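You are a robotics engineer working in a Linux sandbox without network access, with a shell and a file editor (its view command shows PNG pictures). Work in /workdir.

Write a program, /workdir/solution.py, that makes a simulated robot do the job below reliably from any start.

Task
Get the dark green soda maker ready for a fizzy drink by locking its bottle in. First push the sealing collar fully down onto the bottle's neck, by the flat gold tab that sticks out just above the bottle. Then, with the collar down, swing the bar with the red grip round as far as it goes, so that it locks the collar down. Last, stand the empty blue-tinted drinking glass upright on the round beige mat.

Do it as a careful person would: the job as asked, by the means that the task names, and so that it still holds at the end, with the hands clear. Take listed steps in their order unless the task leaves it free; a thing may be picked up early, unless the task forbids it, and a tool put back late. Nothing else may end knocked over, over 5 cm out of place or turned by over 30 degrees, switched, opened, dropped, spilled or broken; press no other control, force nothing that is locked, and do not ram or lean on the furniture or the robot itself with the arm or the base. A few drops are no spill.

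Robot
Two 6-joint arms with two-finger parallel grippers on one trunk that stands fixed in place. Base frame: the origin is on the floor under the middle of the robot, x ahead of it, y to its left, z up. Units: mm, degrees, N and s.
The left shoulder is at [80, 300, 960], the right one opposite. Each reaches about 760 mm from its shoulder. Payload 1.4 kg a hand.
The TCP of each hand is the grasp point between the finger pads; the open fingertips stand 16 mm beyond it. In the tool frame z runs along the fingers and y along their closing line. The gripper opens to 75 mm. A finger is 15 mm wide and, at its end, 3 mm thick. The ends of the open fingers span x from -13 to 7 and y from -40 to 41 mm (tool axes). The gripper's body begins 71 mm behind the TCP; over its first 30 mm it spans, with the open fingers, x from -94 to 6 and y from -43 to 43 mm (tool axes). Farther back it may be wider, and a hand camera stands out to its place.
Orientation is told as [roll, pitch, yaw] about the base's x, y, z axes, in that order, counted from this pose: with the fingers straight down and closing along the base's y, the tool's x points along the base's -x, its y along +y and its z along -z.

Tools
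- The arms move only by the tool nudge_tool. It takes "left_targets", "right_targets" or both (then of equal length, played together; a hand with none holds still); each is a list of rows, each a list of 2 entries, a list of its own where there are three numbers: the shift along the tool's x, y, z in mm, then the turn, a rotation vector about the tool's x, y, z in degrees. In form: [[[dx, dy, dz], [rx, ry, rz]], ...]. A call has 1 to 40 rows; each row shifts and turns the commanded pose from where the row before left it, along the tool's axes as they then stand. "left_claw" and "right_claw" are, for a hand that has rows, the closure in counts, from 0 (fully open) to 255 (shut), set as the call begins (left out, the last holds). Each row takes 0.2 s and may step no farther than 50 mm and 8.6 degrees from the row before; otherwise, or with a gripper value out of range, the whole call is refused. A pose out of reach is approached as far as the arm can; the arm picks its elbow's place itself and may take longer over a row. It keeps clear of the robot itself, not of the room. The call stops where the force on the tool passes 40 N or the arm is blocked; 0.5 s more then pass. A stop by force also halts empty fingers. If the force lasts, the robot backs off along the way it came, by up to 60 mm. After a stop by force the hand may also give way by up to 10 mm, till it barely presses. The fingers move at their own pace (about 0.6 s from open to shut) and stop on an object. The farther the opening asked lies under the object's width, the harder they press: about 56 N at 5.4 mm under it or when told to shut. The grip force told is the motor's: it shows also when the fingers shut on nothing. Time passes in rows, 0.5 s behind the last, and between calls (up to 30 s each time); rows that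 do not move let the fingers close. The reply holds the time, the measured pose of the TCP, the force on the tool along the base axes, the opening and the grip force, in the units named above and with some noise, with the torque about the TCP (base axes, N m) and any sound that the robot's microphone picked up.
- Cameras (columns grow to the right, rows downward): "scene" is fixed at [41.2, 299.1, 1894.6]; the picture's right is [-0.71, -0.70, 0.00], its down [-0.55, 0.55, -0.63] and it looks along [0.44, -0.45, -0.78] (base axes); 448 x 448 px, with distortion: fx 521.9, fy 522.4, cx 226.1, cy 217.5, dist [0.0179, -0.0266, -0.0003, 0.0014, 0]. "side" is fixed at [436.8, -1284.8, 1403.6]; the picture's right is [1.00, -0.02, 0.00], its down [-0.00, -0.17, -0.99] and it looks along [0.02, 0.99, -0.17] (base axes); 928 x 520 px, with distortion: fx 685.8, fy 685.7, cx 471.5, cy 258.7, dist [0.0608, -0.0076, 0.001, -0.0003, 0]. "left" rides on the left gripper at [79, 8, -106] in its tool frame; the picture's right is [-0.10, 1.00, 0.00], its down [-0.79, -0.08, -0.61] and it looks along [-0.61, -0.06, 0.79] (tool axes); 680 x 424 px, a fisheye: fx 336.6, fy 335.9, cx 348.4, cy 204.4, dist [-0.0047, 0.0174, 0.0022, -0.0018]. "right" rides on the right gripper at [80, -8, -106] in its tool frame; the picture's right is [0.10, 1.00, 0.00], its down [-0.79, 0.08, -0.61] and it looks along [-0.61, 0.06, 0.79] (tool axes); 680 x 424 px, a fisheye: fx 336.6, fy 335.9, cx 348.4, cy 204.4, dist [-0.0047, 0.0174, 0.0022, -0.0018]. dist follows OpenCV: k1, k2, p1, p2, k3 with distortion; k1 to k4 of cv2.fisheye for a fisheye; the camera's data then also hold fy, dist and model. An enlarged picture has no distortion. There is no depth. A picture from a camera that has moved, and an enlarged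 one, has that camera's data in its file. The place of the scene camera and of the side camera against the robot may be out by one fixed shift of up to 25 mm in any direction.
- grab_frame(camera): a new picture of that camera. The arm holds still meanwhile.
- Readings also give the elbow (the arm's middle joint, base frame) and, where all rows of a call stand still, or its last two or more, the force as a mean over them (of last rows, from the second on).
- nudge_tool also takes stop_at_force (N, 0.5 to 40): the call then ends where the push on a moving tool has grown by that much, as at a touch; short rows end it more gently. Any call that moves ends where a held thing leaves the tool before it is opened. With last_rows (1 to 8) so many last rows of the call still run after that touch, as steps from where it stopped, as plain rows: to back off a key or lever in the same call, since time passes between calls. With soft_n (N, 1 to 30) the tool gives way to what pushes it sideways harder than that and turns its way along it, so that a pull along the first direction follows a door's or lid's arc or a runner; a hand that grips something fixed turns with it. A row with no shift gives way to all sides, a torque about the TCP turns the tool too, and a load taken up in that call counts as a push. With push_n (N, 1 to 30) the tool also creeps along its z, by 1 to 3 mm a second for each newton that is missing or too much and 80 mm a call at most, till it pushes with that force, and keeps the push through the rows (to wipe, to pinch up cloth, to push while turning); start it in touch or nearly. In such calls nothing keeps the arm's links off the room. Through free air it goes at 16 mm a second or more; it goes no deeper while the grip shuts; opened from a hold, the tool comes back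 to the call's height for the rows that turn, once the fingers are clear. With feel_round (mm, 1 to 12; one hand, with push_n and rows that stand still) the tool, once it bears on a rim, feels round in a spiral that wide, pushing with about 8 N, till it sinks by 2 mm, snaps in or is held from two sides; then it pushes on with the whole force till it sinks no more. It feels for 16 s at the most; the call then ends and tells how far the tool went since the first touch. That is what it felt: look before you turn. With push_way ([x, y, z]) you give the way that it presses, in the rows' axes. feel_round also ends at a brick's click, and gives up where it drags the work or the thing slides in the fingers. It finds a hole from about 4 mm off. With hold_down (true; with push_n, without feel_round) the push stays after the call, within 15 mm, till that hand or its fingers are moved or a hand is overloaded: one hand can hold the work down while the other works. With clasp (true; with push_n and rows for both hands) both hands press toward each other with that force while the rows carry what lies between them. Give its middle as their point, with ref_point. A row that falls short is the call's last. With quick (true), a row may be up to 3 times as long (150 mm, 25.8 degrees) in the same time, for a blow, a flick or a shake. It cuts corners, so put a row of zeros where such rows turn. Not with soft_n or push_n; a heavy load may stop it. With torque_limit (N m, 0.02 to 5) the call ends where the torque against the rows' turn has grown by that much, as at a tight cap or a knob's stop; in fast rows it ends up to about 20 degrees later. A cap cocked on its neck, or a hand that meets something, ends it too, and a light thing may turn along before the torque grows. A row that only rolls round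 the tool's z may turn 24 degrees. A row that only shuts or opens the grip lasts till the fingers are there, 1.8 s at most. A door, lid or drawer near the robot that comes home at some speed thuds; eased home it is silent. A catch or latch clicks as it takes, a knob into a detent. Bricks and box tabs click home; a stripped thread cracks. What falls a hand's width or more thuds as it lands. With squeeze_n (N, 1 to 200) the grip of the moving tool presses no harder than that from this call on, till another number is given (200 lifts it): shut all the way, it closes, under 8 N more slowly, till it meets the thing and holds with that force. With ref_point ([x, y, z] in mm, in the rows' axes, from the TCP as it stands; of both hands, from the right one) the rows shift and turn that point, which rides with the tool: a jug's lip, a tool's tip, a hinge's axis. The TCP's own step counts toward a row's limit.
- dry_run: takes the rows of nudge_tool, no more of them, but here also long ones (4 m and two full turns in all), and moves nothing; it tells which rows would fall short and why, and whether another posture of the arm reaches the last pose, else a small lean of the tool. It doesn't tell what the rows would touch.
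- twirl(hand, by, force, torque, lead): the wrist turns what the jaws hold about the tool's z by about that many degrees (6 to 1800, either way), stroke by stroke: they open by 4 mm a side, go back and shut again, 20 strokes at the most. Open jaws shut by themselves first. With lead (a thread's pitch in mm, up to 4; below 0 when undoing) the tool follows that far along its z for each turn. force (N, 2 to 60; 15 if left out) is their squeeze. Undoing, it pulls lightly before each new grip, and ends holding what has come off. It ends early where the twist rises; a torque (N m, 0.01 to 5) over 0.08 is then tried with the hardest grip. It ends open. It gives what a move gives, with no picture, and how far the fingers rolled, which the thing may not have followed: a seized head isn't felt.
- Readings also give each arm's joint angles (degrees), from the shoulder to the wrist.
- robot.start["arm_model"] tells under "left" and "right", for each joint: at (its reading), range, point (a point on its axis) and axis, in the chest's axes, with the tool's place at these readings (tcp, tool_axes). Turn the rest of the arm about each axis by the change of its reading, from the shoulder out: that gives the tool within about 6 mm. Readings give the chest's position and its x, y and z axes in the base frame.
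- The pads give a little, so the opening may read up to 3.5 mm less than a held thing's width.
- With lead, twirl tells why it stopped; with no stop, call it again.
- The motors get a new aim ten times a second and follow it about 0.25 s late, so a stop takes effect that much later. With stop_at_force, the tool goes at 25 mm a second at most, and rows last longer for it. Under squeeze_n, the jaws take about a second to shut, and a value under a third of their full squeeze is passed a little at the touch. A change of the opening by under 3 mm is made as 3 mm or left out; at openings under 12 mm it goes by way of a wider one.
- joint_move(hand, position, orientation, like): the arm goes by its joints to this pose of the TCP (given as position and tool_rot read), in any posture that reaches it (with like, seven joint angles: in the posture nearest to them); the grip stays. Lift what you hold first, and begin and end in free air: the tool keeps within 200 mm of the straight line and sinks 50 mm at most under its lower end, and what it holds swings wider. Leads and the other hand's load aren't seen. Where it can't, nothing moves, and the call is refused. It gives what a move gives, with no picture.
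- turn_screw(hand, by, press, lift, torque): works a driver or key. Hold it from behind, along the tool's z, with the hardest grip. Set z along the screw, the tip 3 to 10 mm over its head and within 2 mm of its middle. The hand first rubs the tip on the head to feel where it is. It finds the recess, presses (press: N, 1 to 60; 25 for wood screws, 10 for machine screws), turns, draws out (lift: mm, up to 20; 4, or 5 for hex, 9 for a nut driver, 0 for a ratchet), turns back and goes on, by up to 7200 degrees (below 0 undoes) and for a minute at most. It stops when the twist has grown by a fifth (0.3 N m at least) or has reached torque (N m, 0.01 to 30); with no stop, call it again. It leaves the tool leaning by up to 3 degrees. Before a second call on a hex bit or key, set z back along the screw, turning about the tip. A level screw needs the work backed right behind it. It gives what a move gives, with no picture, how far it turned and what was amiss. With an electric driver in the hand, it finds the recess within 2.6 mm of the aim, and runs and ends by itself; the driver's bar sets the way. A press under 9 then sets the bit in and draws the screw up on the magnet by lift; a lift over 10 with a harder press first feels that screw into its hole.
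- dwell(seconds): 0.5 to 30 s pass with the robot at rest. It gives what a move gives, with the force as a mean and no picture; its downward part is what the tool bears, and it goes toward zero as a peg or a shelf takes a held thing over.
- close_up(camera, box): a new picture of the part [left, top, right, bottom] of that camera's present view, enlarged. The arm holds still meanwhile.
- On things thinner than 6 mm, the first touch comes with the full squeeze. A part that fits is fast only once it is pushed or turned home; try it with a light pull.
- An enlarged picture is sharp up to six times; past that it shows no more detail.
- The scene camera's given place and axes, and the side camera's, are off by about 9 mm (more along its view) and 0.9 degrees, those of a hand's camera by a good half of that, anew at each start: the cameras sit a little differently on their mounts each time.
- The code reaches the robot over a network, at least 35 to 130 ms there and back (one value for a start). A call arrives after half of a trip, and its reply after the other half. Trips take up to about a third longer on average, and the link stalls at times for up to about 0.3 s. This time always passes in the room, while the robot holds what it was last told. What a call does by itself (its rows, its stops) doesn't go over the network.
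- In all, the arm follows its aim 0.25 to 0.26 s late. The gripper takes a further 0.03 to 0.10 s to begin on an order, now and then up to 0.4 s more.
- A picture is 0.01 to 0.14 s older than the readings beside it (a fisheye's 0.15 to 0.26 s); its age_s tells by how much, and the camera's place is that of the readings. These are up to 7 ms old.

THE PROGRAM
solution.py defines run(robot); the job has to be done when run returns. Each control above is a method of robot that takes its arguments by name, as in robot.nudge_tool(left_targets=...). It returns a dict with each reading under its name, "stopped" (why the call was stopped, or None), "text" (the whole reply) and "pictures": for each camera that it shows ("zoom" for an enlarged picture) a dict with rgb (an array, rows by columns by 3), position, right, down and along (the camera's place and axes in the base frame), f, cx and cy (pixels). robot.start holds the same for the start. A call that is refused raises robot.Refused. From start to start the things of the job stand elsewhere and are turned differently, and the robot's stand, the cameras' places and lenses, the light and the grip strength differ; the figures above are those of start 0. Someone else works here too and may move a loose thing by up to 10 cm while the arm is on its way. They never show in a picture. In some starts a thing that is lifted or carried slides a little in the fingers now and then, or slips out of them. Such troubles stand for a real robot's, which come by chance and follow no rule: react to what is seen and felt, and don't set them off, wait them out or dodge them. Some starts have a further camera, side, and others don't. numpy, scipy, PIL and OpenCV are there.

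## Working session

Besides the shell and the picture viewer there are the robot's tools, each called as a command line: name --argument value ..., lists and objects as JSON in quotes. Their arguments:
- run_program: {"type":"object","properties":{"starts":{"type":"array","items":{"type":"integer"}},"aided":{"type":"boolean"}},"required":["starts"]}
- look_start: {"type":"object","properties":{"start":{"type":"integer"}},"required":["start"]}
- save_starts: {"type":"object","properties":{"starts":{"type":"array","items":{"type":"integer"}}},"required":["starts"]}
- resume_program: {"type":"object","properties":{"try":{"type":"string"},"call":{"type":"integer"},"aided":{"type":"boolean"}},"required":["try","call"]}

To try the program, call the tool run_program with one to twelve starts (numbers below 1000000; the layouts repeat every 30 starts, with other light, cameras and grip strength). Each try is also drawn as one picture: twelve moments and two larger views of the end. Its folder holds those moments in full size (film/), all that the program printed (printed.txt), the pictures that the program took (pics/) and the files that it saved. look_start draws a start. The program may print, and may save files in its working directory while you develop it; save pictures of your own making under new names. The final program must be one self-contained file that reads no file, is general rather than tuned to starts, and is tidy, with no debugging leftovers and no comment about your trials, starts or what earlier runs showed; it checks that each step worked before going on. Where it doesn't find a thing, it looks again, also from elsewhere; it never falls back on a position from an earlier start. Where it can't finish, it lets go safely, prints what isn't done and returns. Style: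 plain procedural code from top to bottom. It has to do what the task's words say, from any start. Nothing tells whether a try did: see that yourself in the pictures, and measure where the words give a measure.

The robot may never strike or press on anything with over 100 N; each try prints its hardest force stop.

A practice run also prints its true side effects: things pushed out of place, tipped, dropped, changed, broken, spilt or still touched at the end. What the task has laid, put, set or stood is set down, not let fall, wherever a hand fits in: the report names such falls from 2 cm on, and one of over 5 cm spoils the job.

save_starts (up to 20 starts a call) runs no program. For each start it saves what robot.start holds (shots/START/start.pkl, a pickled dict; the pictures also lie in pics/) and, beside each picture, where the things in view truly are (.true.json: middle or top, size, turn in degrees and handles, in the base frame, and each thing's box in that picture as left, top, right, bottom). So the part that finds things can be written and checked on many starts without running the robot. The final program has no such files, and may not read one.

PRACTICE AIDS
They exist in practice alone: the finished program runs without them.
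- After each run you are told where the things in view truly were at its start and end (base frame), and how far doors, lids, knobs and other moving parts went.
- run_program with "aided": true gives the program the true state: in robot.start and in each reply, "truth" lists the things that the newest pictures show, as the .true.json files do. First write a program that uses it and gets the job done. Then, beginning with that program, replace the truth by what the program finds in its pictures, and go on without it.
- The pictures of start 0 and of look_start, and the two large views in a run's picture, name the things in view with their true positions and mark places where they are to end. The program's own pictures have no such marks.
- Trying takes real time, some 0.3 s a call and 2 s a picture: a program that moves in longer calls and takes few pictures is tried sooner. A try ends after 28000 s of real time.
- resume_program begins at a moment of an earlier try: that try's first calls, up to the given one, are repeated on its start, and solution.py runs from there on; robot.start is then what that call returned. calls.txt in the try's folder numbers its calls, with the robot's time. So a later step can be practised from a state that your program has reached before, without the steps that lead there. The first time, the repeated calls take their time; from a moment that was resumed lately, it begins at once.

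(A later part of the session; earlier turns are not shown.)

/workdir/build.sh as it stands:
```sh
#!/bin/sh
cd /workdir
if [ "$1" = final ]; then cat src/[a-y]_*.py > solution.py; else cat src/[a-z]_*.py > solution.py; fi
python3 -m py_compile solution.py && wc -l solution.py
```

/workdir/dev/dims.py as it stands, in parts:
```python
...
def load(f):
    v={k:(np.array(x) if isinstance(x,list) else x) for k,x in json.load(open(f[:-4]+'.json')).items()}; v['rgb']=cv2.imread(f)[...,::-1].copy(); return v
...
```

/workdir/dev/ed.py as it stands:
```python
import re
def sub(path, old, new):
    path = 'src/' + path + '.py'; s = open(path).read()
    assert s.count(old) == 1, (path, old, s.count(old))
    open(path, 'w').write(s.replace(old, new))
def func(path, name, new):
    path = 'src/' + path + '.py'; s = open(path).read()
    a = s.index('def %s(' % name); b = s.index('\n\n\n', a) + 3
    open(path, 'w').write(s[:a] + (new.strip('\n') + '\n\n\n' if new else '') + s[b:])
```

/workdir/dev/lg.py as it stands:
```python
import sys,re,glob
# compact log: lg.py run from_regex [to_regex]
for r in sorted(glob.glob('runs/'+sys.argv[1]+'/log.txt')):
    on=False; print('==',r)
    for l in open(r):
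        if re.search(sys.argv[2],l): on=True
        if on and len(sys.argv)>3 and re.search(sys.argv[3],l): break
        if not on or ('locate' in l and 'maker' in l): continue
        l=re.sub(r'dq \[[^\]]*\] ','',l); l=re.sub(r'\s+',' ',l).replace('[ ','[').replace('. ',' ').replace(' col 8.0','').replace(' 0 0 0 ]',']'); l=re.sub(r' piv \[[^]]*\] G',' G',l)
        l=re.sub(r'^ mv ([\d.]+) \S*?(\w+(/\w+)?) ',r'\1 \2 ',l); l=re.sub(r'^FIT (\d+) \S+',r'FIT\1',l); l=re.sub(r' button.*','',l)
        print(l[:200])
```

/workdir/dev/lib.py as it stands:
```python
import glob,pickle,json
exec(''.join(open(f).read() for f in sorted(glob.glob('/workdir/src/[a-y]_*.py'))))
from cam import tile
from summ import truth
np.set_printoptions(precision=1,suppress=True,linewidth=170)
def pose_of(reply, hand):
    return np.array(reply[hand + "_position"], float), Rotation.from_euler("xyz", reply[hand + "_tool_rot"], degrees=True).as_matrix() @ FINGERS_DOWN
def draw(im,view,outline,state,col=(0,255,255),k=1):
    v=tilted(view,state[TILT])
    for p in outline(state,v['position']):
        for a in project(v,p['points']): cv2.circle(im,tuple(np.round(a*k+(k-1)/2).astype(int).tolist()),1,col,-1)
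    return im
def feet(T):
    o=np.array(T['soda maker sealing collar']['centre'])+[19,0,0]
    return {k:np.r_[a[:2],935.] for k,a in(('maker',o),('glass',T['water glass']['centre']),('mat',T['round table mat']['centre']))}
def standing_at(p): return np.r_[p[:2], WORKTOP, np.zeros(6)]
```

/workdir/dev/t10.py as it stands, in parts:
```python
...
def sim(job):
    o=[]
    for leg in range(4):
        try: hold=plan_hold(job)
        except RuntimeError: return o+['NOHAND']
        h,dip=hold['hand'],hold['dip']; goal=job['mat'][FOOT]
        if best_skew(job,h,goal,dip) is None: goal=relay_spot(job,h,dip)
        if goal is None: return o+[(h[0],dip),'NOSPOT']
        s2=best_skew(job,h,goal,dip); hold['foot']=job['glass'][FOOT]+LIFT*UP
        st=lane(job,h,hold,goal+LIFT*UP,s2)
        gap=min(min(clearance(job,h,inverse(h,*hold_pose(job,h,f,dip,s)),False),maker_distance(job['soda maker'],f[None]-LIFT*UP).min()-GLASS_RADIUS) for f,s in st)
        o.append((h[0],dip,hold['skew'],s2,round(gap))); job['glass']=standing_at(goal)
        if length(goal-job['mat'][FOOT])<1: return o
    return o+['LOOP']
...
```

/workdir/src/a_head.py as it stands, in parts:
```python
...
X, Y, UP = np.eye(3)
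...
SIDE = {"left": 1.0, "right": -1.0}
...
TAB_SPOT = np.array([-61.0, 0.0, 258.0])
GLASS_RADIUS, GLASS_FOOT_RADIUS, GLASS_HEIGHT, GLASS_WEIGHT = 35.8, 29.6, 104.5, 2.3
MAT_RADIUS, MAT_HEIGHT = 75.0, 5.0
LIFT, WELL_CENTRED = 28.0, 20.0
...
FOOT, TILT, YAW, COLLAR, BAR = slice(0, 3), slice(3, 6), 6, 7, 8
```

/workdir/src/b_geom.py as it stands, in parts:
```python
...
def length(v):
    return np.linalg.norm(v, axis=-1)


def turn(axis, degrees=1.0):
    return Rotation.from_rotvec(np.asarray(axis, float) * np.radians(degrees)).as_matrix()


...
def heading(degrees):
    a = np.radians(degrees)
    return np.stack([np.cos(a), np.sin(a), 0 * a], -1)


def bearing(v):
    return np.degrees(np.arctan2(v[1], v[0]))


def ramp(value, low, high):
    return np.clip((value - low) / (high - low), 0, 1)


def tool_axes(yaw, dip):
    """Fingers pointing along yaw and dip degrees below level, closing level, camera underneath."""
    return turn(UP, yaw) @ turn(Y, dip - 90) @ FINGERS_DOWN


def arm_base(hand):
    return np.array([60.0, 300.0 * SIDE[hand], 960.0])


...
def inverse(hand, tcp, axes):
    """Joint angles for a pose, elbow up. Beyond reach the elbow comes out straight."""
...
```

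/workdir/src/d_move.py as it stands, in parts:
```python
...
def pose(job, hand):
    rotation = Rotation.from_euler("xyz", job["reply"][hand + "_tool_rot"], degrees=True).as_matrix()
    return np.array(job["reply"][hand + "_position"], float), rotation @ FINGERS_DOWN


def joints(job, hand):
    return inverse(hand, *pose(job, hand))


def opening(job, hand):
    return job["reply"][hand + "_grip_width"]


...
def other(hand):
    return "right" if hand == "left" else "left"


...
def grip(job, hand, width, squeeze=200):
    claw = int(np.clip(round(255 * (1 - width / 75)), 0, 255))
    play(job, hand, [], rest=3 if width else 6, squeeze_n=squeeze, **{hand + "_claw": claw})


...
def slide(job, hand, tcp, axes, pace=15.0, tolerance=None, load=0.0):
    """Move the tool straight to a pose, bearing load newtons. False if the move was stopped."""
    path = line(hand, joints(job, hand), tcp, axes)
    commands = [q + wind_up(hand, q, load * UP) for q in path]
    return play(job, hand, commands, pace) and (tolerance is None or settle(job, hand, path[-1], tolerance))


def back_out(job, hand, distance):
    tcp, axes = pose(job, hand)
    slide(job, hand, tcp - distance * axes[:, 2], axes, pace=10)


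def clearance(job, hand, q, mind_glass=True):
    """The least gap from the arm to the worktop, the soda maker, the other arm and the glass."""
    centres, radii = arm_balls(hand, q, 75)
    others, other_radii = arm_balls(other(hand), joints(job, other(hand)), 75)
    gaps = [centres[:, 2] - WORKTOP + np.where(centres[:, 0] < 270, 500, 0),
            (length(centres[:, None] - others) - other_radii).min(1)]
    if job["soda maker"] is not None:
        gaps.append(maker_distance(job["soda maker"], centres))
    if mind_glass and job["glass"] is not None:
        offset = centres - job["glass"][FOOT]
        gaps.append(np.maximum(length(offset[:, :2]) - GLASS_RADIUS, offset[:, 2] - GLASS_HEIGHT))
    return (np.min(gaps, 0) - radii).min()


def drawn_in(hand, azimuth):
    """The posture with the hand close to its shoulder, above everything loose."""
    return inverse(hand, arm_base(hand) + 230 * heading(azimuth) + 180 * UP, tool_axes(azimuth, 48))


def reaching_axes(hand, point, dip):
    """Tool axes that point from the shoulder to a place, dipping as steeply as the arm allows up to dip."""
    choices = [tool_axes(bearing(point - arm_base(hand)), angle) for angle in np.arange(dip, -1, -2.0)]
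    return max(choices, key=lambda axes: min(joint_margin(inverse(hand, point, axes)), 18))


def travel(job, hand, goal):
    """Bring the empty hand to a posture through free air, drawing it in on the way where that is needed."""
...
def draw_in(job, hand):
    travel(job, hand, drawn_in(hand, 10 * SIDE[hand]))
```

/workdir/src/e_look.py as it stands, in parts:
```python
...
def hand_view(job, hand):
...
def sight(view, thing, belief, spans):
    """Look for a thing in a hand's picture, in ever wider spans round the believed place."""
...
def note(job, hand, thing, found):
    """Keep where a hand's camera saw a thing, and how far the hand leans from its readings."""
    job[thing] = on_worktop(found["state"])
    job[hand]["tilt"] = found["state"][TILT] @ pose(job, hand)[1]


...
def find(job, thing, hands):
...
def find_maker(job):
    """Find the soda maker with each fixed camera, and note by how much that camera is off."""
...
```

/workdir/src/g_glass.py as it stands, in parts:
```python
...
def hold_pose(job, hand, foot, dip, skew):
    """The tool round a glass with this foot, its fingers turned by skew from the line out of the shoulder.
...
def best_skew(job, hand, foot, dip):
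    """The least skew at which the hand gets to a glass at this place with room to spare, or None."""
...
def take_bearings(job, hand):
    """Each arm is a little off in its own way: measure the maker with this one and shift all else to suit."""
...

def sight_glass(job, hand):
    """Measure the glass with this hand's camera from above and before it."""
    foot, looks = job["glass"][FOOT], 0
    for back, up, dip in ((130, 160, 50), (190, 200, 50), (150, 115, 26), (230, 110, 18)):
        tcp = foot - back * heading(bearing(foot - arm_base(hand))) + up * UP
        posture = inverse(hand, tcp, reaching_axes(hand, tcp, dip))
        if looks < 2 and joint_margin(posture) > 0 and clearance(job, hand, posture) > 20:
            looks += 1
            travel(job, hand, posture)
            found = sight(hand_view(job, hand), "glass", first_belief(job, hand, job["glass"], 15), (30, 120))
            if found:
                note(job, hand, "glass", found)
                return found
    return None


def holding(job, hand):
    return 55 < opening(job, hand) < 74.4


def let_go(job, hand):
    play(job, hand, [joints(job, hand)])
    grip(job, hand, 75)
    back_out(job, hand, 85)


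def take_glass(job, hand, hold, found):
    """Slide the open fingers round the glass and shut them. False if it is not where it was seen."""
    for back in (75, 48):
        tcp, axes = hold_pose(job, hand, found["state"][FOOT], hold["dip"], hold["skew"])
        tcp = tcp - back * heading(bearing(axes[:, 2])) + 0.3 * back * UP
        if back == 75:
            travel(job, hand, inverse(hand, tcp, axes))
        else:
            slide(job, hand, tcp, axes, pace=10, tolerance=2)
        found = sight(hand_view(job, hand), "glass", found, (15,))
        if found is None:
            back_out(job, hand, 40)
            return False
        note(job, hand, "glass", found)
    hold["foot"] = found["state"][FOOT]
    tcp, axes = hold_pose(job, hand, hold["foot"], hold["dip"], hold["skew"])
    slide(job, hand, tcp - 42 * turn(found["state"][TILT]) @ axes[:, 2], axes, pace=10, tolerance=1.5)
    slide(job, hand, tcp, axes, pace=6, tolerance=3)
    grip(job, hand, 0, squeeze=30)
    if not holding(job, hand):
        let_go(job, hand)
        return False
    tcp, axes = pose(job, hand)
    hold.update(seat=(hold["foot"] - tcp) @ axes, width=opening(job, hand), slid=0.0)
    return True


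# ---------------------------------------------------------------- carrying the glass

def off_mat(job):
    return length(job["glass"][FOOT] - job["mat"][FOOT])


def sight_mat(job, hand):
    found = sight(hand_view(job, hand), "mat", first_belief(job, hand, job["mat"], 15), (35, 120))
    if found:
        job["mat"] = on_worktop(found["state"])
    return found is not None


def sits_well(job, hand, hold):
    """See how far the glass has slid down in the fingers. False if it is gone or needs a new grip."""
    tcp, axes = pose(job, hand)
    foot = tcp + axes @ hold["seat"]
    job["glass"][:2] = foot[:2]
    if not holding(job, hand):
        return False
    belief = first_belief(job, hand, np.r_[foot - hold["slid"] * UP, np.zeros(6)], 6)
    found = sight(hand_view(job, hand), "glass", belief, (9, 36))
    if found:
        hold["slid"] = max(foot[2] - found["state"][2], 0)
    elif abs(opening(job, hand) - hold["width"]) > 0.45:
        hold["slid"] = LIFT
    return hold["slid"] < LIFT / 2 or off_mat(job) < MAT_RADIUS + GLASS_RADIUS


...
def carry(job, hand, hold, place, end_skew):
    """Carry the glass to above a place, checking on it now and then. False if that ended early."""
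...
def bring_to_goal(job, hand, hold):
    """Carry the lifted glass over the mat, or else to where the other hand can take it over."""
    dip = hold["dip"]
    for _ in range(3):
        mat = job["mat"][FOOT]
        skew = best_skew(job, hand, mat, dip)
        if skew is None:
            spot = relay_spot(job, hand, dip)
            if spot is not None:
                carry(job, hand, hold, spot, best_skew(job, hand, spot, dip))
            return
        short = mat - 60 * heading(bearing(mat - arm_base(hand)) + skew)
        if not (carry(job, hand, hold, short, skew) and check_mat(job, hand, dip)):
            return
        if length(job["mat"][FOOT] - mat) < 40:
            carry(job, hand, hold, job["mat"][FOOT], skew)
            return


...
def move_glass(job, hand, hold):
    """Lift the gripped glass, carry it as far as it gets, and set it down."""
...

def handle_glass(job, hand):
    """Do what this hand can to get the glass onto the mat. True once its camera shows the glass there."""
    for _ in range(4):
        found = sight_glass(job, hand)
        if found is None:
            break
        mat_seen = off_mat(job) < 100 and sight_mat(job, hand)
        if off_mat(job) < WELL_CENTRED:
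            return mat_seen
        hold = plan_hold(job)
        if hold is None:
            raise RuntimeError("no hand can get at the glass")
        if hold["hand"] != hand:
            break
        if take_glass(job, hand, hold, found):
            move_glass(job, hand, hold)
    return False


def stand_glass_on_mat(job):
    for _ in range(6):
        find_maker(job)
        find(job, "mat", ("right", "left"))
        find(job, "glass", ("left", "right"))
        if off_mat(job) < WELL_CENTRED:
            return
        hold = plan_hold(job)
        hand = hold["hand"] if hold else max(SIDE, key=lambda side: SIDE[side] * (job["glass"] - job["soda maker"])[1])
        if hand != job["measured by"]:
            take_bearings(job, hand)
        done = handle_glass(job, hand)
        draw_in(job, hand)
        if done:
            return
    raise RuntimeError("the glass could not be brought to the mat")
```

```bash
cd /workdir && python3 - <<'EOF'
exec(open('dev/ed.py').read())
sub('a_head','35.8, 29.6, 104.5, 2.3','35.8, 30.0, 105.0, 2.3')
sub('d_move','''def drawn_in(hand, azimuth):
    """The posture with the hand close to its shoulder, above everything loose."""
    return inverse(hand, arm_base(hand) + 230 * heading(azimuth) + 180 * UP, tool_axes(azimuth, 48))


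''','')
sub('d_move','''def clearance(job, hand, q, mind_glass=True):
    """The least gap from the arm to the worktop, the soda maker, the other arm and the glass."""
''','''def drawn_in(hand, azimuth):
    """The posture with the hand close to its shoulder, above everything loose."""
    return inverse(hand, arm_base(hand) + 230 * heading(azimuth) + 180 * UP, tool_axes(azimuth, 48))


def at_rest(hand):
    return drawn_in(hand, 10 * SIDE[hand])


def clearance(job, hand, q, mind_glass=True):
    """The least gap from the arm to the worktop, the soda maker, the resting other arm and the glass."""
''')
sub('d_move','joints(job, other(hand))','at_rest(other(hand))')
sub('d_move','travel(job, hand, drawn_in(hand, 10 * SIDE[hand]))','travel(job, hand, at_rest(hand))')
sub('h_run','drawn_in(hand, 10 * SIDE[hand])','at_rest(hand)')
func('g_glass', 'plan_hold', '''
def plan_hold(job, takers):
    """Hand, dip and skew to take the glass with, if possible such as suit the mat too; or None."""
    glass = job["glass"][FOOT]
    hands = sorted(SIDE, key=lambda hand: length(glass - arm_base(hand)))
    holds = [(hand, dip) for dip in (35, 30, 25, 20, 16, 13, 10, 8, 6) for hand in hands]
    placing = [(hand, dip) for hand, dip in holds if best_skew(job, hand, job["mat"][FOOT], dip) is not None]
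    for hand, dip in [(hand, dip) for hand, dip in placing if dip >= min(25, placing[0][1])] + holds:
        skew = best_skew(job, hand, glass, dip) if hand in takers else None
        if skew is not None:
            return {"hand": hand, "dip": dip, "skew": skew, "handed on": False}
    return None
''')
func('g_glass', 'take_glass', '''
def take_glass(job, hand, hold, found):
    """Slide the open fingers round the glass and shut them. False if it is not where it was seen."""
    above = 22 * ramp(hold["dip"], 30, 16) * UP
    for back in (80, 48):
        tcp, axes = hold_pose(job, hand, found["state"][FOOT], hold["dip"], hold["skew"])
        way = heading(bearing(turn(found["state"][TILT]) @ axes[:, 2]))
        if back == 80:
            travel(job, hand, inverse(hand, tcp - back * way + above, axes))
        else:
            slide(job, hand, tcp - back * way + above, axes, pace=10, tolerance=2)
        found = sight(hand_view(job, hand), "glass", found, (15,))
        if found is None:
            back_out(job, hand, 40)
            return False
        note(job, hand, "glass", found)
    hold["foot"] = found["state"][FOOT]
    tcp, axes = hold_pose(job, hand, hold["foot"], hold["dip"], hold["skew"])
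    slide(job, hand, tcp - 38 * way + above / 2, axes, pace=10, tolerance=1.5)
    slide(job, hand, tcp, axes, pace=6, tolerance=3)
    grip(job, hand, 0, squeeze=30)
    if not holding(job, hand):
        let_go(job, hand)
        return False
    tcp, axes = pose(job, hand)
    hold.update(seat=(hold["foot"] - tcp) @ axes, width=opening(job, hand), slid=0.0)
    return True
''')
sub('g_glass','''        hold["slid"] = LIFT
''','''        hold["slid"] = LIFT
    hold["width"] = opening(job, hand)
''')
sub('g_glass','''            if spot is not None:
                carry(job, hand, hold, spot, best_skew(job, hand, spot, dip))
''','''            hold["handed on"] = spot is None or carry(job, hand, hold, spot, best_skew(job, hand, spot, dip))
''')
func('g_glass', 'handle_glass', '''
def handle_glass(job, hand):
    """Do what this hand can to get the glass onto the mat, and tell what is to come next."""
    for _ in range(6):
        found = sight_glass(job, hand)
        if found is None:
            break
        mat_seen = off_mat(job) < 100 and sight_mat(job, hand)
        if off_mat(job) < WELL_CENTRED:
            return "nothing" if mat_seen else "search"
        hold = plan_hold(job, [hand])
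        if hold and take_glass(job, hand, hold, found):
            move_glass(job, hand, hold)
        if hold is None or hold["handed on"]:
            return "other hand"
    return "search"
''')
func('g_glass', 'stand_glass_on_mat', '''
def stand_glass_on_mat(job):
    hand, to_come = "left", "search"
    for _ in range(8):
        if to_come == "search":
            find_maker(job)
            find(job, "mat", ("right", "left"))
            find(job, "glass", ("left", "right"))
            if off_mat(job) < WELL_CENTRED:
                return
            hold = plan_hold(job, SIDE)
            hand = hold["hand"] if hold else hand
        else:
            hand = other(hand)
        if hand != job["measured by"]:
            take_bearings(job, hand)
        to_come = handle_glass(job, hand)
        draw_in(job, hand)
        if to_come == "nothing":
            return
    raise RuntimeError("the glass could not be brought to the mat")
''')
EOF
sed -i 's/try: hold=plan_hold(job)/hold=plan_hold(job,SIDE)/; s/except RuntimeError: return o/if hold is None: return o/' dev/t10.py; ./build.sh
cat > dev/st.py <<'EOF'
import sys,re,glob,pickle,numpy as np
# one-line statistics per run
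for r in sorted(glob.glob('runs/'+sys.argv[1]+'/log.txt')):
    T=open(r).read(); L=pickle.load(open(r.replace('.txt','.pkl'),'rb'))
    def q(who,ol):
        o=[]
        for l in L:
            fs=[f for f in l['fits'] if f['outline'].startswith(ol) and re.search(who,f['who']) and (l['pic']['rgb'].shape[1]==680)]
            if fs: o.append(int(100*max(f['res']['quality'] for f in fs)))
        return o
    m=q('sight_maker$','maker'); s=q('_well','glass')
    print(r.split('/')[1],'press',len(re.findall(r'press_tab [lr] ',T))-1,'twists',len(re.findall(r'twist_bar/grip',T))//3,'sq',len(re.findall(r'bar_home/grip',T))//2,'maker q',min(m,default=0),'look',q('sight_glass','glass'),'take',q('take_glass','glass'),'held',min(s,default=0),len(s),'mat',q('sight_mat','mat'),'byhand',len(re.findall('search_by_hand/travel',T)),'stops',len(re.findall('stopped in',T)))
EOF
```

```text
1243 solution.py
```

run_program --starts '[2,25,6,9,13]' --aided true

```text
start 2: the program ran to its end; ended at 141 s after 109 calls; force stops 0; side effects: none; picture: runs/017_start2/film.png
truly, at the start (base frame, mm): soda maker sealing collar middle [611.0, 200.0, 1187.0], slid to 0.3 (shut 0.0, open 8.0); soda maker lock bar middle [624.0, 141.0, 1194.0], turned to 0.0 degrees (shut 0.0, open 40.0); water glass middle [504.0, 315.0, 988.0], turned 48.0 degrees; round table mat middle [505.0, -28.0, 937.0], turned 97.0 degrees; back ring switch middle [472.0, 435.0, 944.0], turned to -8.0 degrees (shut -8.0, open 8.0); back ring plus button middle [473.0, 467.0, 941.0], slid to -0.0 (shut 0.0, open 2.0); soda bottle middle [630.0, 200.0, 1062.0], turned -90.0 degrees; back ring minus button middle [473.0, 527.0, 941.0], slid to -0.0 (shut 0.0, open 2.0); soda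 maker middle [673.0, 200.0, 1092.0], turned -90.0 degrees; soda maker gas button middle [640.0, 200.0, 1253.0], slid to -0.0 (shut 0.0, open 2.0); front ring plus button middle [473.0, 617.0, 941.0], slid to -0.0 (shut 0.0, open 2.0)
truly, at the end (base frame, mm): soda maker sealing collar middle [611.0, 201.0, 1179.0], slid to 8.0 (shut 0.0, open 8.0); soda maker lock bar middle [610.0, 179.0, 1194.0], turned to 40.0 degrees (shut 0.0, open 40.0); water glass middle [497.0, -27.0, 992.0], turned 8.0 degrees; round table mat middle [505.0, -28.0, 937.0], turned 97.0 degrees; back ring switch middle [472.0, 435.0, 944.0], turned to -8.0 degrees (shut -8.0, open 8.0); back ring plus button middle [473.0, 467.0, 941.0], slid to -0.0 (shut 0.0, open 2.0); back ring minus button middle [473.0, 527.0, 941.0], slid to -0.0 (shut 0.0, open 2.0); soda bottle middle [630.0, 200.0, 1062.0], turned -90.0 degrees; front ring plus button middle [473.0, 617.0, 941.0], slid to -0.0 (shut 0.0, open 2.0); soda maker gas button middle [640.0, 200.0, 1253.0], slid to -0.0 (shut 0.0, open 2.0); soda maker middle [672.0, 200.0, 1092.0], turned -90.0 degrees; front ring minus button middle [473.0, 677.0, 941.0], slid to -0.0 (shut 0.0, open 2.0)
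truly, parts that move: soda maker sealing collar slides from 0 (shut) to 8 (open) mm: 0.3 at the start, 0.3 to 8 on the way, 8 at the end; soda maker lock bar turns from 0 (shut) to 40 (open) degrees: 0 at the start, 0 to 40 on the way, 40 at the end; back ring switch turns from -8 (shut) to 8 (open) degrees: -8 at the start, -8 to -8 on the way, -8 at the end; back ring plus button slides from 0 (shut) to 2 (open) mm: -0 at the start, -0 to -0 on the way, -0 at the end; back ring minus button slides from 0 (shut) to 2 (open) mm: -0 at the start, -0 to -0 on the way, -0 at the end; soda maker gas button slides from 0 (shut) to 2 (open) mm: -0 at the start, -0 to -0 on the way, -0 at the end; front ring plus button slides from 0 (shut) to 2 (open) mm: -0 at the start, -0 to -0 on the way, -0 at the end; front ring minus button slides from 0 (shut) to 2 (open) mm: -0 at the start, -0 to -0 on the way, -0 at the end
The bottle is locked in and the glass stands on the mat.

start 25: the program ran to its end; ended at 188 s after 153 calls; force stops 0; side effects: none; picture: runs/017_start25/film.png
truly, at the start (base frame, mm): soda maker sealing collar middle [661.0, -150.0, 1187.0], slid to 0.3 (shut 0.0, open 8.0); soda maker lock bar middle [674.0, -209.0, 1194.0], turned to 0.0 degrees (shut 0.0, open 40.0); water glass middle [766.0, 27.0, 988.0], turned 34.0 degrees; round table mat middle [575.0, -357.0, 937.0], turned -59.0 degrees; front ring plus button middle [523.0, 267.0, 941.0], slid to -0.0 (shut 0.0, open 2.0); back ring minus button middle [523.0, 177.0, 941.0], slid to -0.0 (shut 0.0, open 2.0); front ring minus button middle [523.0, 327.0, 941.0], slid to -0.0 (shut 0.0, open 2.0); front ring switch middle [522.0, 359.0, 944.0], turned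 to -8.0 degrees (shut -8.0, open 8.0); back ring plus button middle [523.0, 117.0, 941.0], slid to -0.0 (shut 0.0, open 2.0); back ring switch middle [522.0, 85.0, 944.0], turned to -8.0 degrees (shut -8.0, open 8.0); cutlery drawer middle [583.0, 190.0, 756.0], slid to 0.0 (shut 0.0, open 377.0); soda bottle middle [680.0, -150.0, 1062.0], turned -90.0 degrees; pan cupboard door middle [438.0, -330.0, 493.0], turned to 0.0 degrees (shut 0.0, open 90.0); tea towel drawer middle [599.0, 190.0, 560.0], slid to 0.0 (shut 0.0, open 377.0)
truly, at the end (base frame, mm): soda maker sealing collar middle [661.0, -150.0, 1179.0], slid to 8.0 (shut 0.0, open 8.0); soda maker lock bar middle [661.0, -172.0, 1194.0], turned to 40.0 degrees (shut 0.0, open 40.0); water glass middle [814.0, -15.0, 988.0], turned 34.0 degrees; round table mat middle [575.0, -357.0, 937.0], turned -59.0 degrees; front ring switch middle [522.0, 359.0, 944.0], turned to -8.0 degrees (shut -8.0, open 8.0); front ring minus button middle [523.0, 327.0, 941.0], slid to -0.0 (shut 0.0, open 2.0); front ring plus button middle [523.0, 267.0, 941.0], slid to -0.0 (shut 0.0, open 2.0); back ring minus button middle [523.0, 177.0, 941.0], slid to -0.0 (shut 0.0, open 2.0); back ring plus button middle [523.0, 117.0, 941.0], slid to -0.0 (shut 0.0, open 2.0); back ring switch middle [522.0, 85.0, 944.0], turned to -8.0 degrees (shut -8.0, open 8.0)
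truly, parts that move: soda maker sealing collar slides from 0 (shut) to 8 (open) mm: 0.3 at the start, 0.3 to 8 on the way, 8 at the end; soda maker lock bar turns from 0 (shut) to 40 (open) degrees: 0 at the start, 0 to 40 on the way, 40 at the end; front ring plus button slides from 0 (shut) to 2 (open) mm: -0 at the start, -0 to -0 on the way, -0 at the end; back ring minus button slides from 0 (shut) to 2 (open) mm: -0 at the start, -0 to -0 on the way, -0 at the end; front ring minus button slides from 0 (shut) to 2 (open) mm: -0 at the start, -0 to -0 on the way, -0 at the end; front ring switch turns from -8 (shut) to 8 (open) degrees: -8 at the start, -8 to -8 on the way, -8 at the end; back ring plus button slides from 0 (shut) to 2 (open) mm: -0 at the start, -0 to -0 on the way, -0 at the end; back ring switch turns from -8 (shut) to 8 (open) degrees: -8 at the start, -8 to -8 on the way, -8 at the end
Not done: stand the glass on the mat (the glass could not be brought to the mat).

start 6: the program ran to its end; ended at 201 s after 153 calls; force stops 0; side effects: none; picture: runs/017_start6/film.png
truly, at the start (base frame, mm): soda maker sealing collar middle [561.0, 50.0, 1187.0], slid to 0.3 (shut 0.0, open 8.0); soda maker lock bar middle [574.0, -9.0, 1194.0], turned to 0.0 degrees (shut 0.0, open 40.0); water glass middle [645.0, 208.0, 988.0], turned -151.0 degrees; round table mat middle [632.0, -135.0, 937.0], turned -179.0 degrees; back ring switch middle [422.0, 285.0, 944.0], turned to -8.0 degrees (shut -8.0, open 8.0); back ring plus button middle [423.0, 317.0, 941.0], slid to -0.0 (shut 0.0, open 2.0); back ring minus button middle [423.0, 377.0, 941.0], slid to -0.0 (shut 0.0, open 2.0); front ring plus button middle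 [423.0, 467.0, 941.0], slid to -0.0 (shut 0.0, open 2.0); front ring minus button middle [423.0, 527.0, 941.0], slid to -0.0 (shut 0.0, open 2.0); front ring switch middle [422.0, 559.0, 944.0], turned to -8.0 degrees (shut -8.0, open 8.0); cutlery drawer middle [483.0, 390.0, 756.0], slid to 0.0 (shut 0.0, open 377.0); soda bottle middle [580.0, 50.0, 1062.0], turned -90.0 degrees; soda maker middle [623.0, 50.0, 1092.0], turned -90.0 degrees; soda maker gas button middle [590.0, 50.0, 1253.0], slid to -0.0 (shut 0.0, open 2.0)
truly, at the end (base frame, mm): soda maker sealing collar middle [561.0, 51.0, 1179.0], slid to 8.0 (shut 0.0, open 8.0); soda maker lock bar middle [560.0, 29.0, 1194.0], turned to 40.0 degrees (shut 0.0, open 40.0); water glass middle [626.0, -142.0, 992.0], turned 151.0 degrees; round table mat middle [632.0, -135.0, 937.0], turned -179.0 degrees; back ring plus button middle [423.0, 317.0, 941.0], slid to -0.0 (shut 0.0, open 2.0); back ring switch middle [422.0, 285.0, 944.0], turned to -8.0 degrees (shut -8.0, open 8.0); back ring minus button middle [423.0, 377.0, 941.0], slid to -0.0 (shut 0.0, open 2.0); front ring plus button middle [423.0, 467.0, 941.0], slid to -0.0 (shut 0.0, open 2.0); front ring minus button middle [423.0, 527.0, 941.0], slid to -0.0 (shut 0.0, open 2.0); front ring switch middle [422.0, 559.0, 944.0], turned to -8.0 degrees (shut -8.0, open 8.0); coffee capsule lid middle [659.0, -300.0, 1161.0], turned to -0.0 degrees (shut 0.0, open 92.0); soda bottle middle [580.0, 51.0, 1062.0], turned -90.0 degrees; soda maker gas button middle [590.0, 51.0, 1253.0], slid to -0.0 (shut 0.0, open 2.0); cutlery drawer middle [483.0, 390.0, 756.0], slid to 0.0 (shut 0.0, open 377.0)
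truly, parts that move: soda maker sealing collar slides from 0 (shut) to 8 (open) mm: 0.3 at the start, 0.3 to 8 on the way, 8 at the end; soda maker lock bar turns from 0 (shut) to 40 (open) degrees: 0 at the start, 0 to 40 on the way, 40 at the end; back ring switch turns from -8 (shut) to 8 (open) degrees: -8 at the start, -8 to -8 on the way, -8 at the end; back ring plus button slides from 0 (shut) to 2 (open) mm: -0 at the start, -0 to -0 on the way, -0 at the end; back ring minus button slides from 0 (shut) to 2 (open) mm: -0 at the start, -0 to -0 on the way, -0 at the end; front ring plus button slides from 0 (shut) to 2 (open) mm: -0 at the start, -0 to -0 on the way, -0 at the end; front ring minus button slides from 0 (shut) to 2 (open) mm: -0 at the start, -0 to -0 on the way, -0 at the end; front ring switch turns from -8 (shut) to 8 (open) degrees: -8 at the start, -8 to -8 on the way, -8 at the end
The bottle is locked in and the glass stands on the mat.

start 9: the program ran to its end; ended at 249 s after 170 calls; force stops 0; side effects: none; picture: runs/017_start9/film.png
truly, at the start (base frame, mm): soda maker sealing collar middle [611.0, 100.0, 1187.0], slid to 0.3 (shut 0.0, open 8.0); soda maker lock bar middle [624.0, 41.0, 1194.0], turned to 0.0 degrees (shut 0.0, open 40.0); water glass middle [511.0, 191.0, 988.0], turned -7.0 degrees; round table mat middle [596.0, -64.0, 937.0], turned -6.0 degrees; back ring switch middle [472.0, 335.0, 944.0], turned to -8.0 degrees (shut -8.0, open 8.0); back ring plus button middle [473.0, 367.0, 941.0], slid to -0.0 (shut 0.0, open 2.0); back ring minus button middle [473.0, 427.0, 941.0], slid to -0.0 (shut 0.0, open 2.0); front ring plus button middle [473.0, 517.0, 941.0], slid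 to -0.0 (shut 0.0, open 2.0); front ring minus button middle [473.0, 577.0, 941.0], slid to -0.0 (shut 0.0, open 2.0); front ring switch middle [472.0, 609.0, 944.0], turned to -8.0 degrees (shut -8.0, open 8.0); soda bottle middle [630.0, 100.0, 1062.0], turned -90.0 degrees; cutlery drawer middle [533.0, 440.0, 756.0], slid to 0.0 (shut 0.0, open 377.0); soda maker middle [673.0, 100.0, 1092.0], turned -90.0 degrees; soda maker gas button middle [640.0, 100.0, 1253.0], slid to -0.0 (shut 0.0, open 2.0)
truly, at the end (base frame, mm): soda maker sealing collar middle [609.0, 111.0, 1179.0], slid to 8.0 (shut 0.0, open 8.0); soda maker lock bar middle [607.0, 89.0, 1194.0], turned to 40.0 degrees (shut 0.0, open 40.0); water glass middle [600.0, -61.0, 992.0], turned -31.0 degrees; round table mat middle [596.0, -64.0, 937.0], turned -6.0 degrees; back ring switch middle [472.0, 335.0, 944.0], turned to -8.0 degrees (shut -8.0, open 8.0); back ring plus button middle [473.0, 367.0, 941.0], slid to -0.0 (shut 0.0, open 2.0); back ring minus button middle [473.0, 427.0, 941.0], slid to -0.0 (shut 0.0, open 2.0); front ring plus button middle [473.0, 517.0, 941.0], slid to -0.0 (shut 0.0, open 2.0); front ring minus button middle [473.0, 577.0, 941.0], slid to -0.0 (shut 0.0, open 2.0); front ring switch middle [472.0, 609.0, 944.0], turned to -8.0 degrees (shut -8.0, open 8.0); soda bottle middle [628.0, 109.0, 1062.0], turned -95.0 degrees; coffee capsule lid middle [709.0, -250.0, 1161.0], turned to -0.0 degrees (shut 0.0, open 92.0); soda maker gas button middle [638.0, 109.0, 1253.0], slid to -0.0 (shut 0.0, open 2.0)
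truly, parts that move: soda maker sealing collar slides from 0 (shut) to 8 (open) mm: 0.3 at the start, 0.3 to 8 on the way, 8 at the end; soda maker lock bar turns from 0 (shut) to 40 (open) degrees: 0 at the start, 0 to 40 on the way, 40 at the end; back ring switch turns from -8 (shut) to 8 (open) degrees: -8 at the start, -8 to -8 on the way, -8 at the end; back ring plus button slides from 0 (shut) to 2 (open) mm: -0 at the start, -0 to -0 on the way, -0 at the end; back ring minus button slides from 0 (shut) to 2 (open) mm: -0 at the start, -0 to -0 on the way, -0 at the end; front ring plus button slides from 0 (shut) to 2 (open) mm: -0 at the start, -0 to -0 on the way, -0 at the end; front ring minus button slides from 0 (shut) to 2 (open) mm: -0 at the start, -0 to -0 on the way, -0 at the end; front ring switch turns from -8 (shut) to 8 (open) degrees: -8 at the start, -8 to -8 on the way, -8 at the end
The bottle is locked in and the glass stands on the mat.

start 13: the program ran to its end; ended at 144 s after 109 calls; force stops 0; side effects: none; picture: runs/017_start13/film.png
truly, at the start (base frame, mm): soda maker sealing collar middle [561.0, 50.0, 1187.0], slid to 0.3 (shut 0.0, open 8.0); soda maker lock bar middle [574.0, -9.0, 1194.0], turned to 0.0 degrees (shut 0.0, open 40.0); water glass middle [633.0, 176.0, 988.0], turned -116.0 degrees; round table mat middle [526.0, -115.0, 937.0], turned 171.0 degrees; back ring switch middle [422.0, 285.0, 944.0], turned to -8.0 degrees (shut -8.0, open 8.0); back ring plus button middle [423.0, 317.0, 941.0], slid to -0.0 (shut 0.0, open 2.0); back ring minus button middle [423.0, 377.0, 941.0], slid to -0.0 (shut 0.0, open 2.0); front ring plus button middle [423.0, 467.0, 941.0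], slid to -0.0 (shut 0.0, open 2.0); front ring minus button middle [423.0, 527.0, 941.0], slid to -0.0 (shut 0.0, open 2.0); front ring switch middle [422.0, 559.0, 944.0], turned to -8.0 degrees (shut -8.0, open 8.0); cutlery drawer middle [483.0, 390.0, 756.0], slid to 0.0 (shut 0.0, open 377.0); soda bottle middle [580.0, 50.0, 1062.0], turned -90.0 degrees; soda maker middle [623.0, 50.0, 1092.0], turned -90.0 degrees; soda maker gas button middle [590.0, 50.0, 1253.0], slid to -0.0 (shut 0.0, open 2.0)
truly, at the end (base frame, mm): soda maker sealing collar middle [561.0, 51.0, 1179.0], slid to 8.0 (shut 0.0, open 8.0); soda maker lock bar middle [560.0, 29.0, 1194.0], turned to 40.0 degrees (shut 0.0, open 40.0); water glass middle [522.0, -116.0, 992.0], turned -146.0 degrees; round table mat middle [526.0, -115.0, 937.0], turned 171.0 degrees; back ring switch middle [422.0, 285.0, 944.0], turned to -8.0 degrees (shut -8.0, open 8.0); coffee capsule lid middle [659.0, -300.0, 1161.0], turned to -0.0 degrees (shut 0.0, open 92.0); soda bottle middle [580.0, 51.0, 1062.0], turned -90.0 degrees; cutlery drawer middle [483.0, 390.0, 756.0], slid to 0.0 (shut 0.0, open 377.0); soda maker gas button middle [590.0, 51.0, 1254.0], slid to -0.0 (shut 0.0, open 2.0)
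truly, parts that move: soda maker sealing collar slides from 0 (shut) to 8 (open) mm: 0.3 at the start, 0.3 to 8 on the way, 8 at the end; soda maker lock bar turns from 0 (shut) to 40 (open) degrees: 0 at the start, 0 to 40 on the way, 40 at the end; back ring switch turns from -8 (shut) to 8 (open) degrees: -8 at the start, -8 to -8 on the way, -8 at the end; back ring plus button slides from 0 (shut) to 2 (open) mm: -0 at the start, -0 to -0 on the way, -0 at the end; back ring minus button slides from 0 (shut) to 2 (open) mm: -0 at the start, -0 to -0 on the way, -0 at the end; front ring plus button slides from 0 (shut) to 2 (open) mm: -0 at the start, -0 to -0 on the way, -0 at the end; front ring minus button slides from 0 (shut) to 2 (open) mm: -0 at the start, -0 to -0 on the way, -0 at the end; front ring switch turns from -8 (shut) to 8 (open) degrees: -8 at the start, -8 to -8 on the way, -8 at the end
The bottle is locked in and the glass stands on the mat.
```

```bash
cd /workdir && python3 dev/st.py '017*'; python3 dev/lg.py '017_start25' 'mat_o' | head -16; python3 dev/lg.py '017_start9' 'line_up' 'mat_o' | grep -v -E "settle|FIT|back_out" | cut -c1-150
```

```text
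017_start13 press 2 twists 1 sq 1 maker q 63 look [94, 92] take [89, 90] held 79 10 mat [72, 98] byhand 0 stops 0
017_start2 press 3 twists 1 sq 1 maker q 74 look [92, 93] take [78, 79] held 73 8 mat [75, 100] byhand 0 stops 1
017_start25 press 4 twists 1 sq 1 maker q 76 look [88, 100, 62, 67, 67] take [57] held 0 0 mat [] byhand 3 stops 1
017_start6 press 3 twists 1 sq 1 maker q 77 look [98, 94, 95, 98] take [31, 87, 85, 89, 97] held 76 15 mat [69, 100] byhand 0 stops 1
017_start9 press 6 twists 2 sq 3 maker q 62 look [91, 93, 90] take [80, 81, 80, 80] held 83 8 mat [75, 100] byhand 0 stops 0
== runs/017_start25/log.txt
FIT19 mat_o [588.6 -364.4 937.4 -0 0 -0] q 1.00 mat 91/91 
FIT21 glass [786.7 25.8 935.3 -0 0 -0] q 0.81 rim 100/100 bottom 0/0 walls 0/45 
101.2 view_maker/travel l [536.6 -86.7 1218.6] F [-6 4 -4] w 74.9 G [766 27.] t0 z935.0 
FIT22 maker [666.4 -159.3 966.8 4.4 6 -1.7 -1.5 6.4 39.9] q 0.95 head 77/84 tab 96/100 grip 95/100 foot 0/0 
FIT22 maker [667.3 -161.4 968.6 4 5.7 -2.1 -1.4 7 39.9] q 0.95 head 77/84 tab 96/100 grip 95/100 foot 0/0 
104.1 sight_glass/travel l [631.1 62.8 1101.3] F [-2 0 0] w 74.9 G [766 27.] t0 z935.0 
FIT23 glass [775.8 15.3 963.2 2 7.4 -1.5] q 0.89 rim 79/100 bottom 100/100 walls 95/100 
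107.1 take_glass/travel l [686.9 42.6 1078.8] F [4 -1 2] w 74.9 G [814 -15.] t0 z935.0 
FIT24 glass [765.4 -22.2 961.2 2.9 8.5 -11.4] q 0.58 rim 64/100 bottom 0/0 walls 41/95 
109.3 back_out/slide l [646.9 50.3 1070.9] F [6 -2 0] w 74.9 G [814 -15.] t0 z935.0 
112.4 sight_glass/travel l [648.4 56.4 1098 ] F [-7 2 -4] w 74.9 G [814 -15.] t0 z935.0 
FIT25 glass [829.6 -22.3 967.1 1.8 6.9 0.4] q 1.00 rim 100/100 bottom 100/100 walls 100/100 
116.7 draw_in/travel l [286.4 339.6 1137.8] F [2 0 2] w 74.9 G [814 -15.] t0 z935.0 
119.5 view_maker/travel r [496.7 -187 1215.6] F [-4 -1 -4] w 74.5 G [814 -15.] t0 z935.0 
FIT26 maker [696.9 -174.1 913.8 4 -2 -7.6 -0.6 5.9 43.8] q 0.92 head 100/100 tab 68/100 grip 100/100
== runs/017_start9/log.txt
42.4 line_up/travel r [557 -21.1 1182.9] F [-4 -2 -1] w 74.9 bar 0.0 piv [668.0, 78.0] yaw 0.0 
44.2 twist_bar/grip r [557.1 -21.1 1184.1] F [-5 -1 -2] w 32.2 bar 0.0 piv [668.0, 78.0] yaw 0.0 
45.4 twist_bar/slide r [577.9 -8.3 1185.6] F [-5 -3 -3] w 32.2 bar 0.0 piv [668.0, 78.0] yaw 0.0 
48.1 twist_bar/slide r [605.2 14.4 1186.3] F [-2 -2 -1] w 32.2 bar 0.0 piv [668.0, 78.0] yaw 0.0 
52.0 twist_bar/grip r [606.4 20.2 1184.5] F [-7 -3 0] w 12.0 bar 0.1 piv [668.0, 78.0] yaw 0.0 
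53.8 lock_bar/twist_bar r [606.8 19.2 1181.4] F [4 2 9] w 12.0 bar 0.1 piv [668.0, 78.0] yaw 0.0 
55.4 lock_bar/twist_bar r [602.6 25 1181.4] F [5 0 9] w 12.2 bar 3.2 piv [668.0, 78.0] yaw 0.0 
57.0 lock_bar/twist_bar r [596.7 32.7 1181.2] F [2 0 10] w 12.2 bar 9.6 piv [668.0, 78.0] yaw 0.0 
58.6 lock_bar/twist_bar r [592.6 39.7 1181.4] F [-2 -3 6] w 12.2 bar 14.8 piv [668.0, 78.0] yaw 0.0 
60.2 lock_bar/twist_bar r [588.5 46.8 1181.3] F [-3 -6 3] w 12.2 bar 16.6 piv [667.0, 79.0] yaw -2.0 
61.7 lock_bar/twist_bar r [585.5 59.6 1181.7] F [-5 -8 3] w 12.2 bar 16.6 piv [666.0, 86.0] yaw -6.0 
63.1 lock_bar/twist_bar r [585.7 59 1185.3] F [-2 -1 -1] w 12.2 bar 16.6 piv [666.0, 86.0] yaw -7.0 
64.5 twist_bar/grip r [586.3 56.4 1184.9] F [-4 -2 0] w 24.0 bar 16.5 piv [666.0, 88.0] yaw -7.0 
74.2 line_up/travel r [512.1 93.2 1176.3] F [-4 -7 -2] w 24.2 bar 16.4 piv [666.0, 88.0] yaw -7.0 
75.8 line_up/grip r [512.7 93.9 1179 ] F [-4 -6 -2] w 74.4 bar 16.4 piv [666.0, 88.0] yaw -7.0 
83.4 line_up/travel r [519.6 44.8 1177.7] F [-4 -4 -2] w 74.4 bar 16.4 piv [666.0, 88.0] yaw -7.0 
85.2 twist_bar/grip r [520.5 45.1 1178.3] F [-3 -3 -1] w 32.4 bar 16.4 piv [666.0, 88.0] yaw -7.0 
86.4 twist_bar/slide r [544.3 47.4 1184.2] F [-2 -2 -1] w 32.4 bar 16.4 piv [666.0, 88.0] yaw -7.0 
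89.2 twist_bar/slide r [577.3 56.7 1183.8] F [-6 -4 -3] w 32.4 bar 16.4 piv [666.0, 88.0] yaw -7.0 
92.1 twist_bar/grip r [581.2 56.5 1180.3] F [-7 -4 0] w 12.7 bar 16.0 piv [666.0, 88.0] yaw -7.0 
94.2 lock_bar/twist_bar r [580.3 58.5 1174 ] F [1 2 12] w 13.0 bar 16.1 piv [666.0, 88.0] yaw -7.0 
95.9 lock_bar/twist_bar r [577.5 66.5 1174.6] F [-5 -4 10] w 13.0 bar 20.3 piv [666.0, 88.0] yaw -7.0 
97.5 lock_bar/twist_bar r [575.4 74.9 1175.1] F [-3 -5 10] w 13.0 bar 25.5 piv [666.0, 88.0] yaw -7.0 
99.3 lock_bar/twist_bar r [574.8 83.9 1176.1] F [-4 -4 9] w 13.0 bar 31.3 piv [666.0, 88.0] yaw -7.0 
101.1 lock_bar/twist_bar r [575.2 83.2 1181.3] F [3 3 4] w 13.0 bar 31.5 piv [666.0, 88.0] yaw -7.0 
102.4 twist_bar/grip r [574.5 80.6 1181.9] F [-3 -4 0] w 23.8 bar 31.5 piv [666.0, 88.0] yaw -8.0 
112.0 line_up/travel r [517.1 123.2 1178.7] F [-3 -4 -2] w 24.0 bar 31.5 piv [666.0, 88.0] yaw -8.0 
113.6 line_up/grip r [517.4 123.6 1183.3] F [-3 -3 -1] w 74.9 bar 31.5 piv [666.0, 88.0] yaw -8.0 
115.2 squeeze_bar_home/slide r [520 119.6 1182.6] F [-1 -1 -1] w 74.9 bar 31.5 piv [666.0, 88.0] yaw -8.0 
120.0 squeeze_bar_home/slide r [554.3 100 1170.7] F [-2 -2 1] w 74.9 bar 31.5 piv [666.0, 88.0] yaw -8.0 
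123.6 ock_bar/squeeze_bar_home r [553.9 112.4 1162.4] F [-1 -1 0] w 35.8 bar 31.5 piv [665.0, 87.0] yaw -7.0 
125.3 squeeze_bar_home/grip r [553.7 112.6 1162.5] F [-1 -1 0] w 35.5 bar 31.5 piv [665.0, 87.0] yaw -7.0 
126.7 squeeze_bar_home/grip r [552.6 106.8 1165.1] F [-1 -1 1] w 74.6 bar 31.5 piv [665.0, 87.0] yaw -7.0 
130.7 line_up/travel r [502.6 117.6 1184 ] F [-3 -5 -1] w 74.6 bar 31.5 piv [665.0, 87.0] yaw -7.0 
132.7 squeeze_bar_home/slide r [523.6 113.7 1184.8] F [-3 -2 -1] w 74.6 bar 31.5 piv [665.0, 87.0] yaw -7.0 
134.6 squeeze_bar_home/slide r [556.6 98.6 1167.1] F [-3 -2 -1] w 74.6 bar 31.5 piv [665.0, 87.0] yaw -7.0 
139.9 ock_bar/squeeze_bar_home r [556.3 110.3 1159.1] F [-1 -2 1] w 35.5 bar 31.5 piv [664.0, 85.0] yaw -6.0 
141.7 squeeze_bar_home/grip r [557.5 108.9 1159.6] F [1 0 1] w 35.5 bar 31.5 piv [664.0, 85.0] yaw -6.0 
143.1 squeeze_bar_home/grip r [558.7 107 1149.5] F [1 2 -2] w 74.9 bar 31.5 piv [664.0, 85.0] yaw -6.0 
147.0 line_up/travel r [506.4 113.3 1185.3] F [0 1 1] w 74.9 bar 31.5 piv [664.0, 85.0] yaw -6.0 
148.6 squeeze_bar_home/slide r [520.8 107.9 1184.3] F [0 2 1] w 74.9 bar 31.5 piv [664.0, 85.0] yaw -6.0 
151.8 squeeze_bar_home/slide r [557.9 98.4 1174.7] F [-1 -1 0] w 74.9 bar 31.5 piv [664.0, 85.0] yaw -6.0 
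156.8 ock_bar/squeeze_bar_home r [560 104.4 1163.6] F [1 0 0] w 45.1 bar 40.0 piv [664.0, 84.0] yaw -5.0 ['heard: click'] 
158.6 squeeze_bar_home/grip r [559.9 105.2 1168.2] F [1 0 0] w 45.1 bar 40.0 piv [664.0, 84.0] yaw -5.0 
160.0 squeeze_bar_home/grip r [560.6 105.5 1157.9] F [2 2 -1] w 74.9 bar 40.0 piv [664.0, 84.0] yaw -5.0 
163.5 line_up/travel r [506.2 108.2 1185.5] F [-3 -4 -2] w 74.9 bar 40.0 piv [664.0, 84.0] yaw -5.0 
170.8 draw_in/travel r [285.4 -339.3 1138.7] F [-1 2 -1] w 74.9 bar 40.0 piv [664.0, 84.0] Exception ignored on flushing sys.stdout:
BrokenPipeError: [Errno 32] Broken pipe
```

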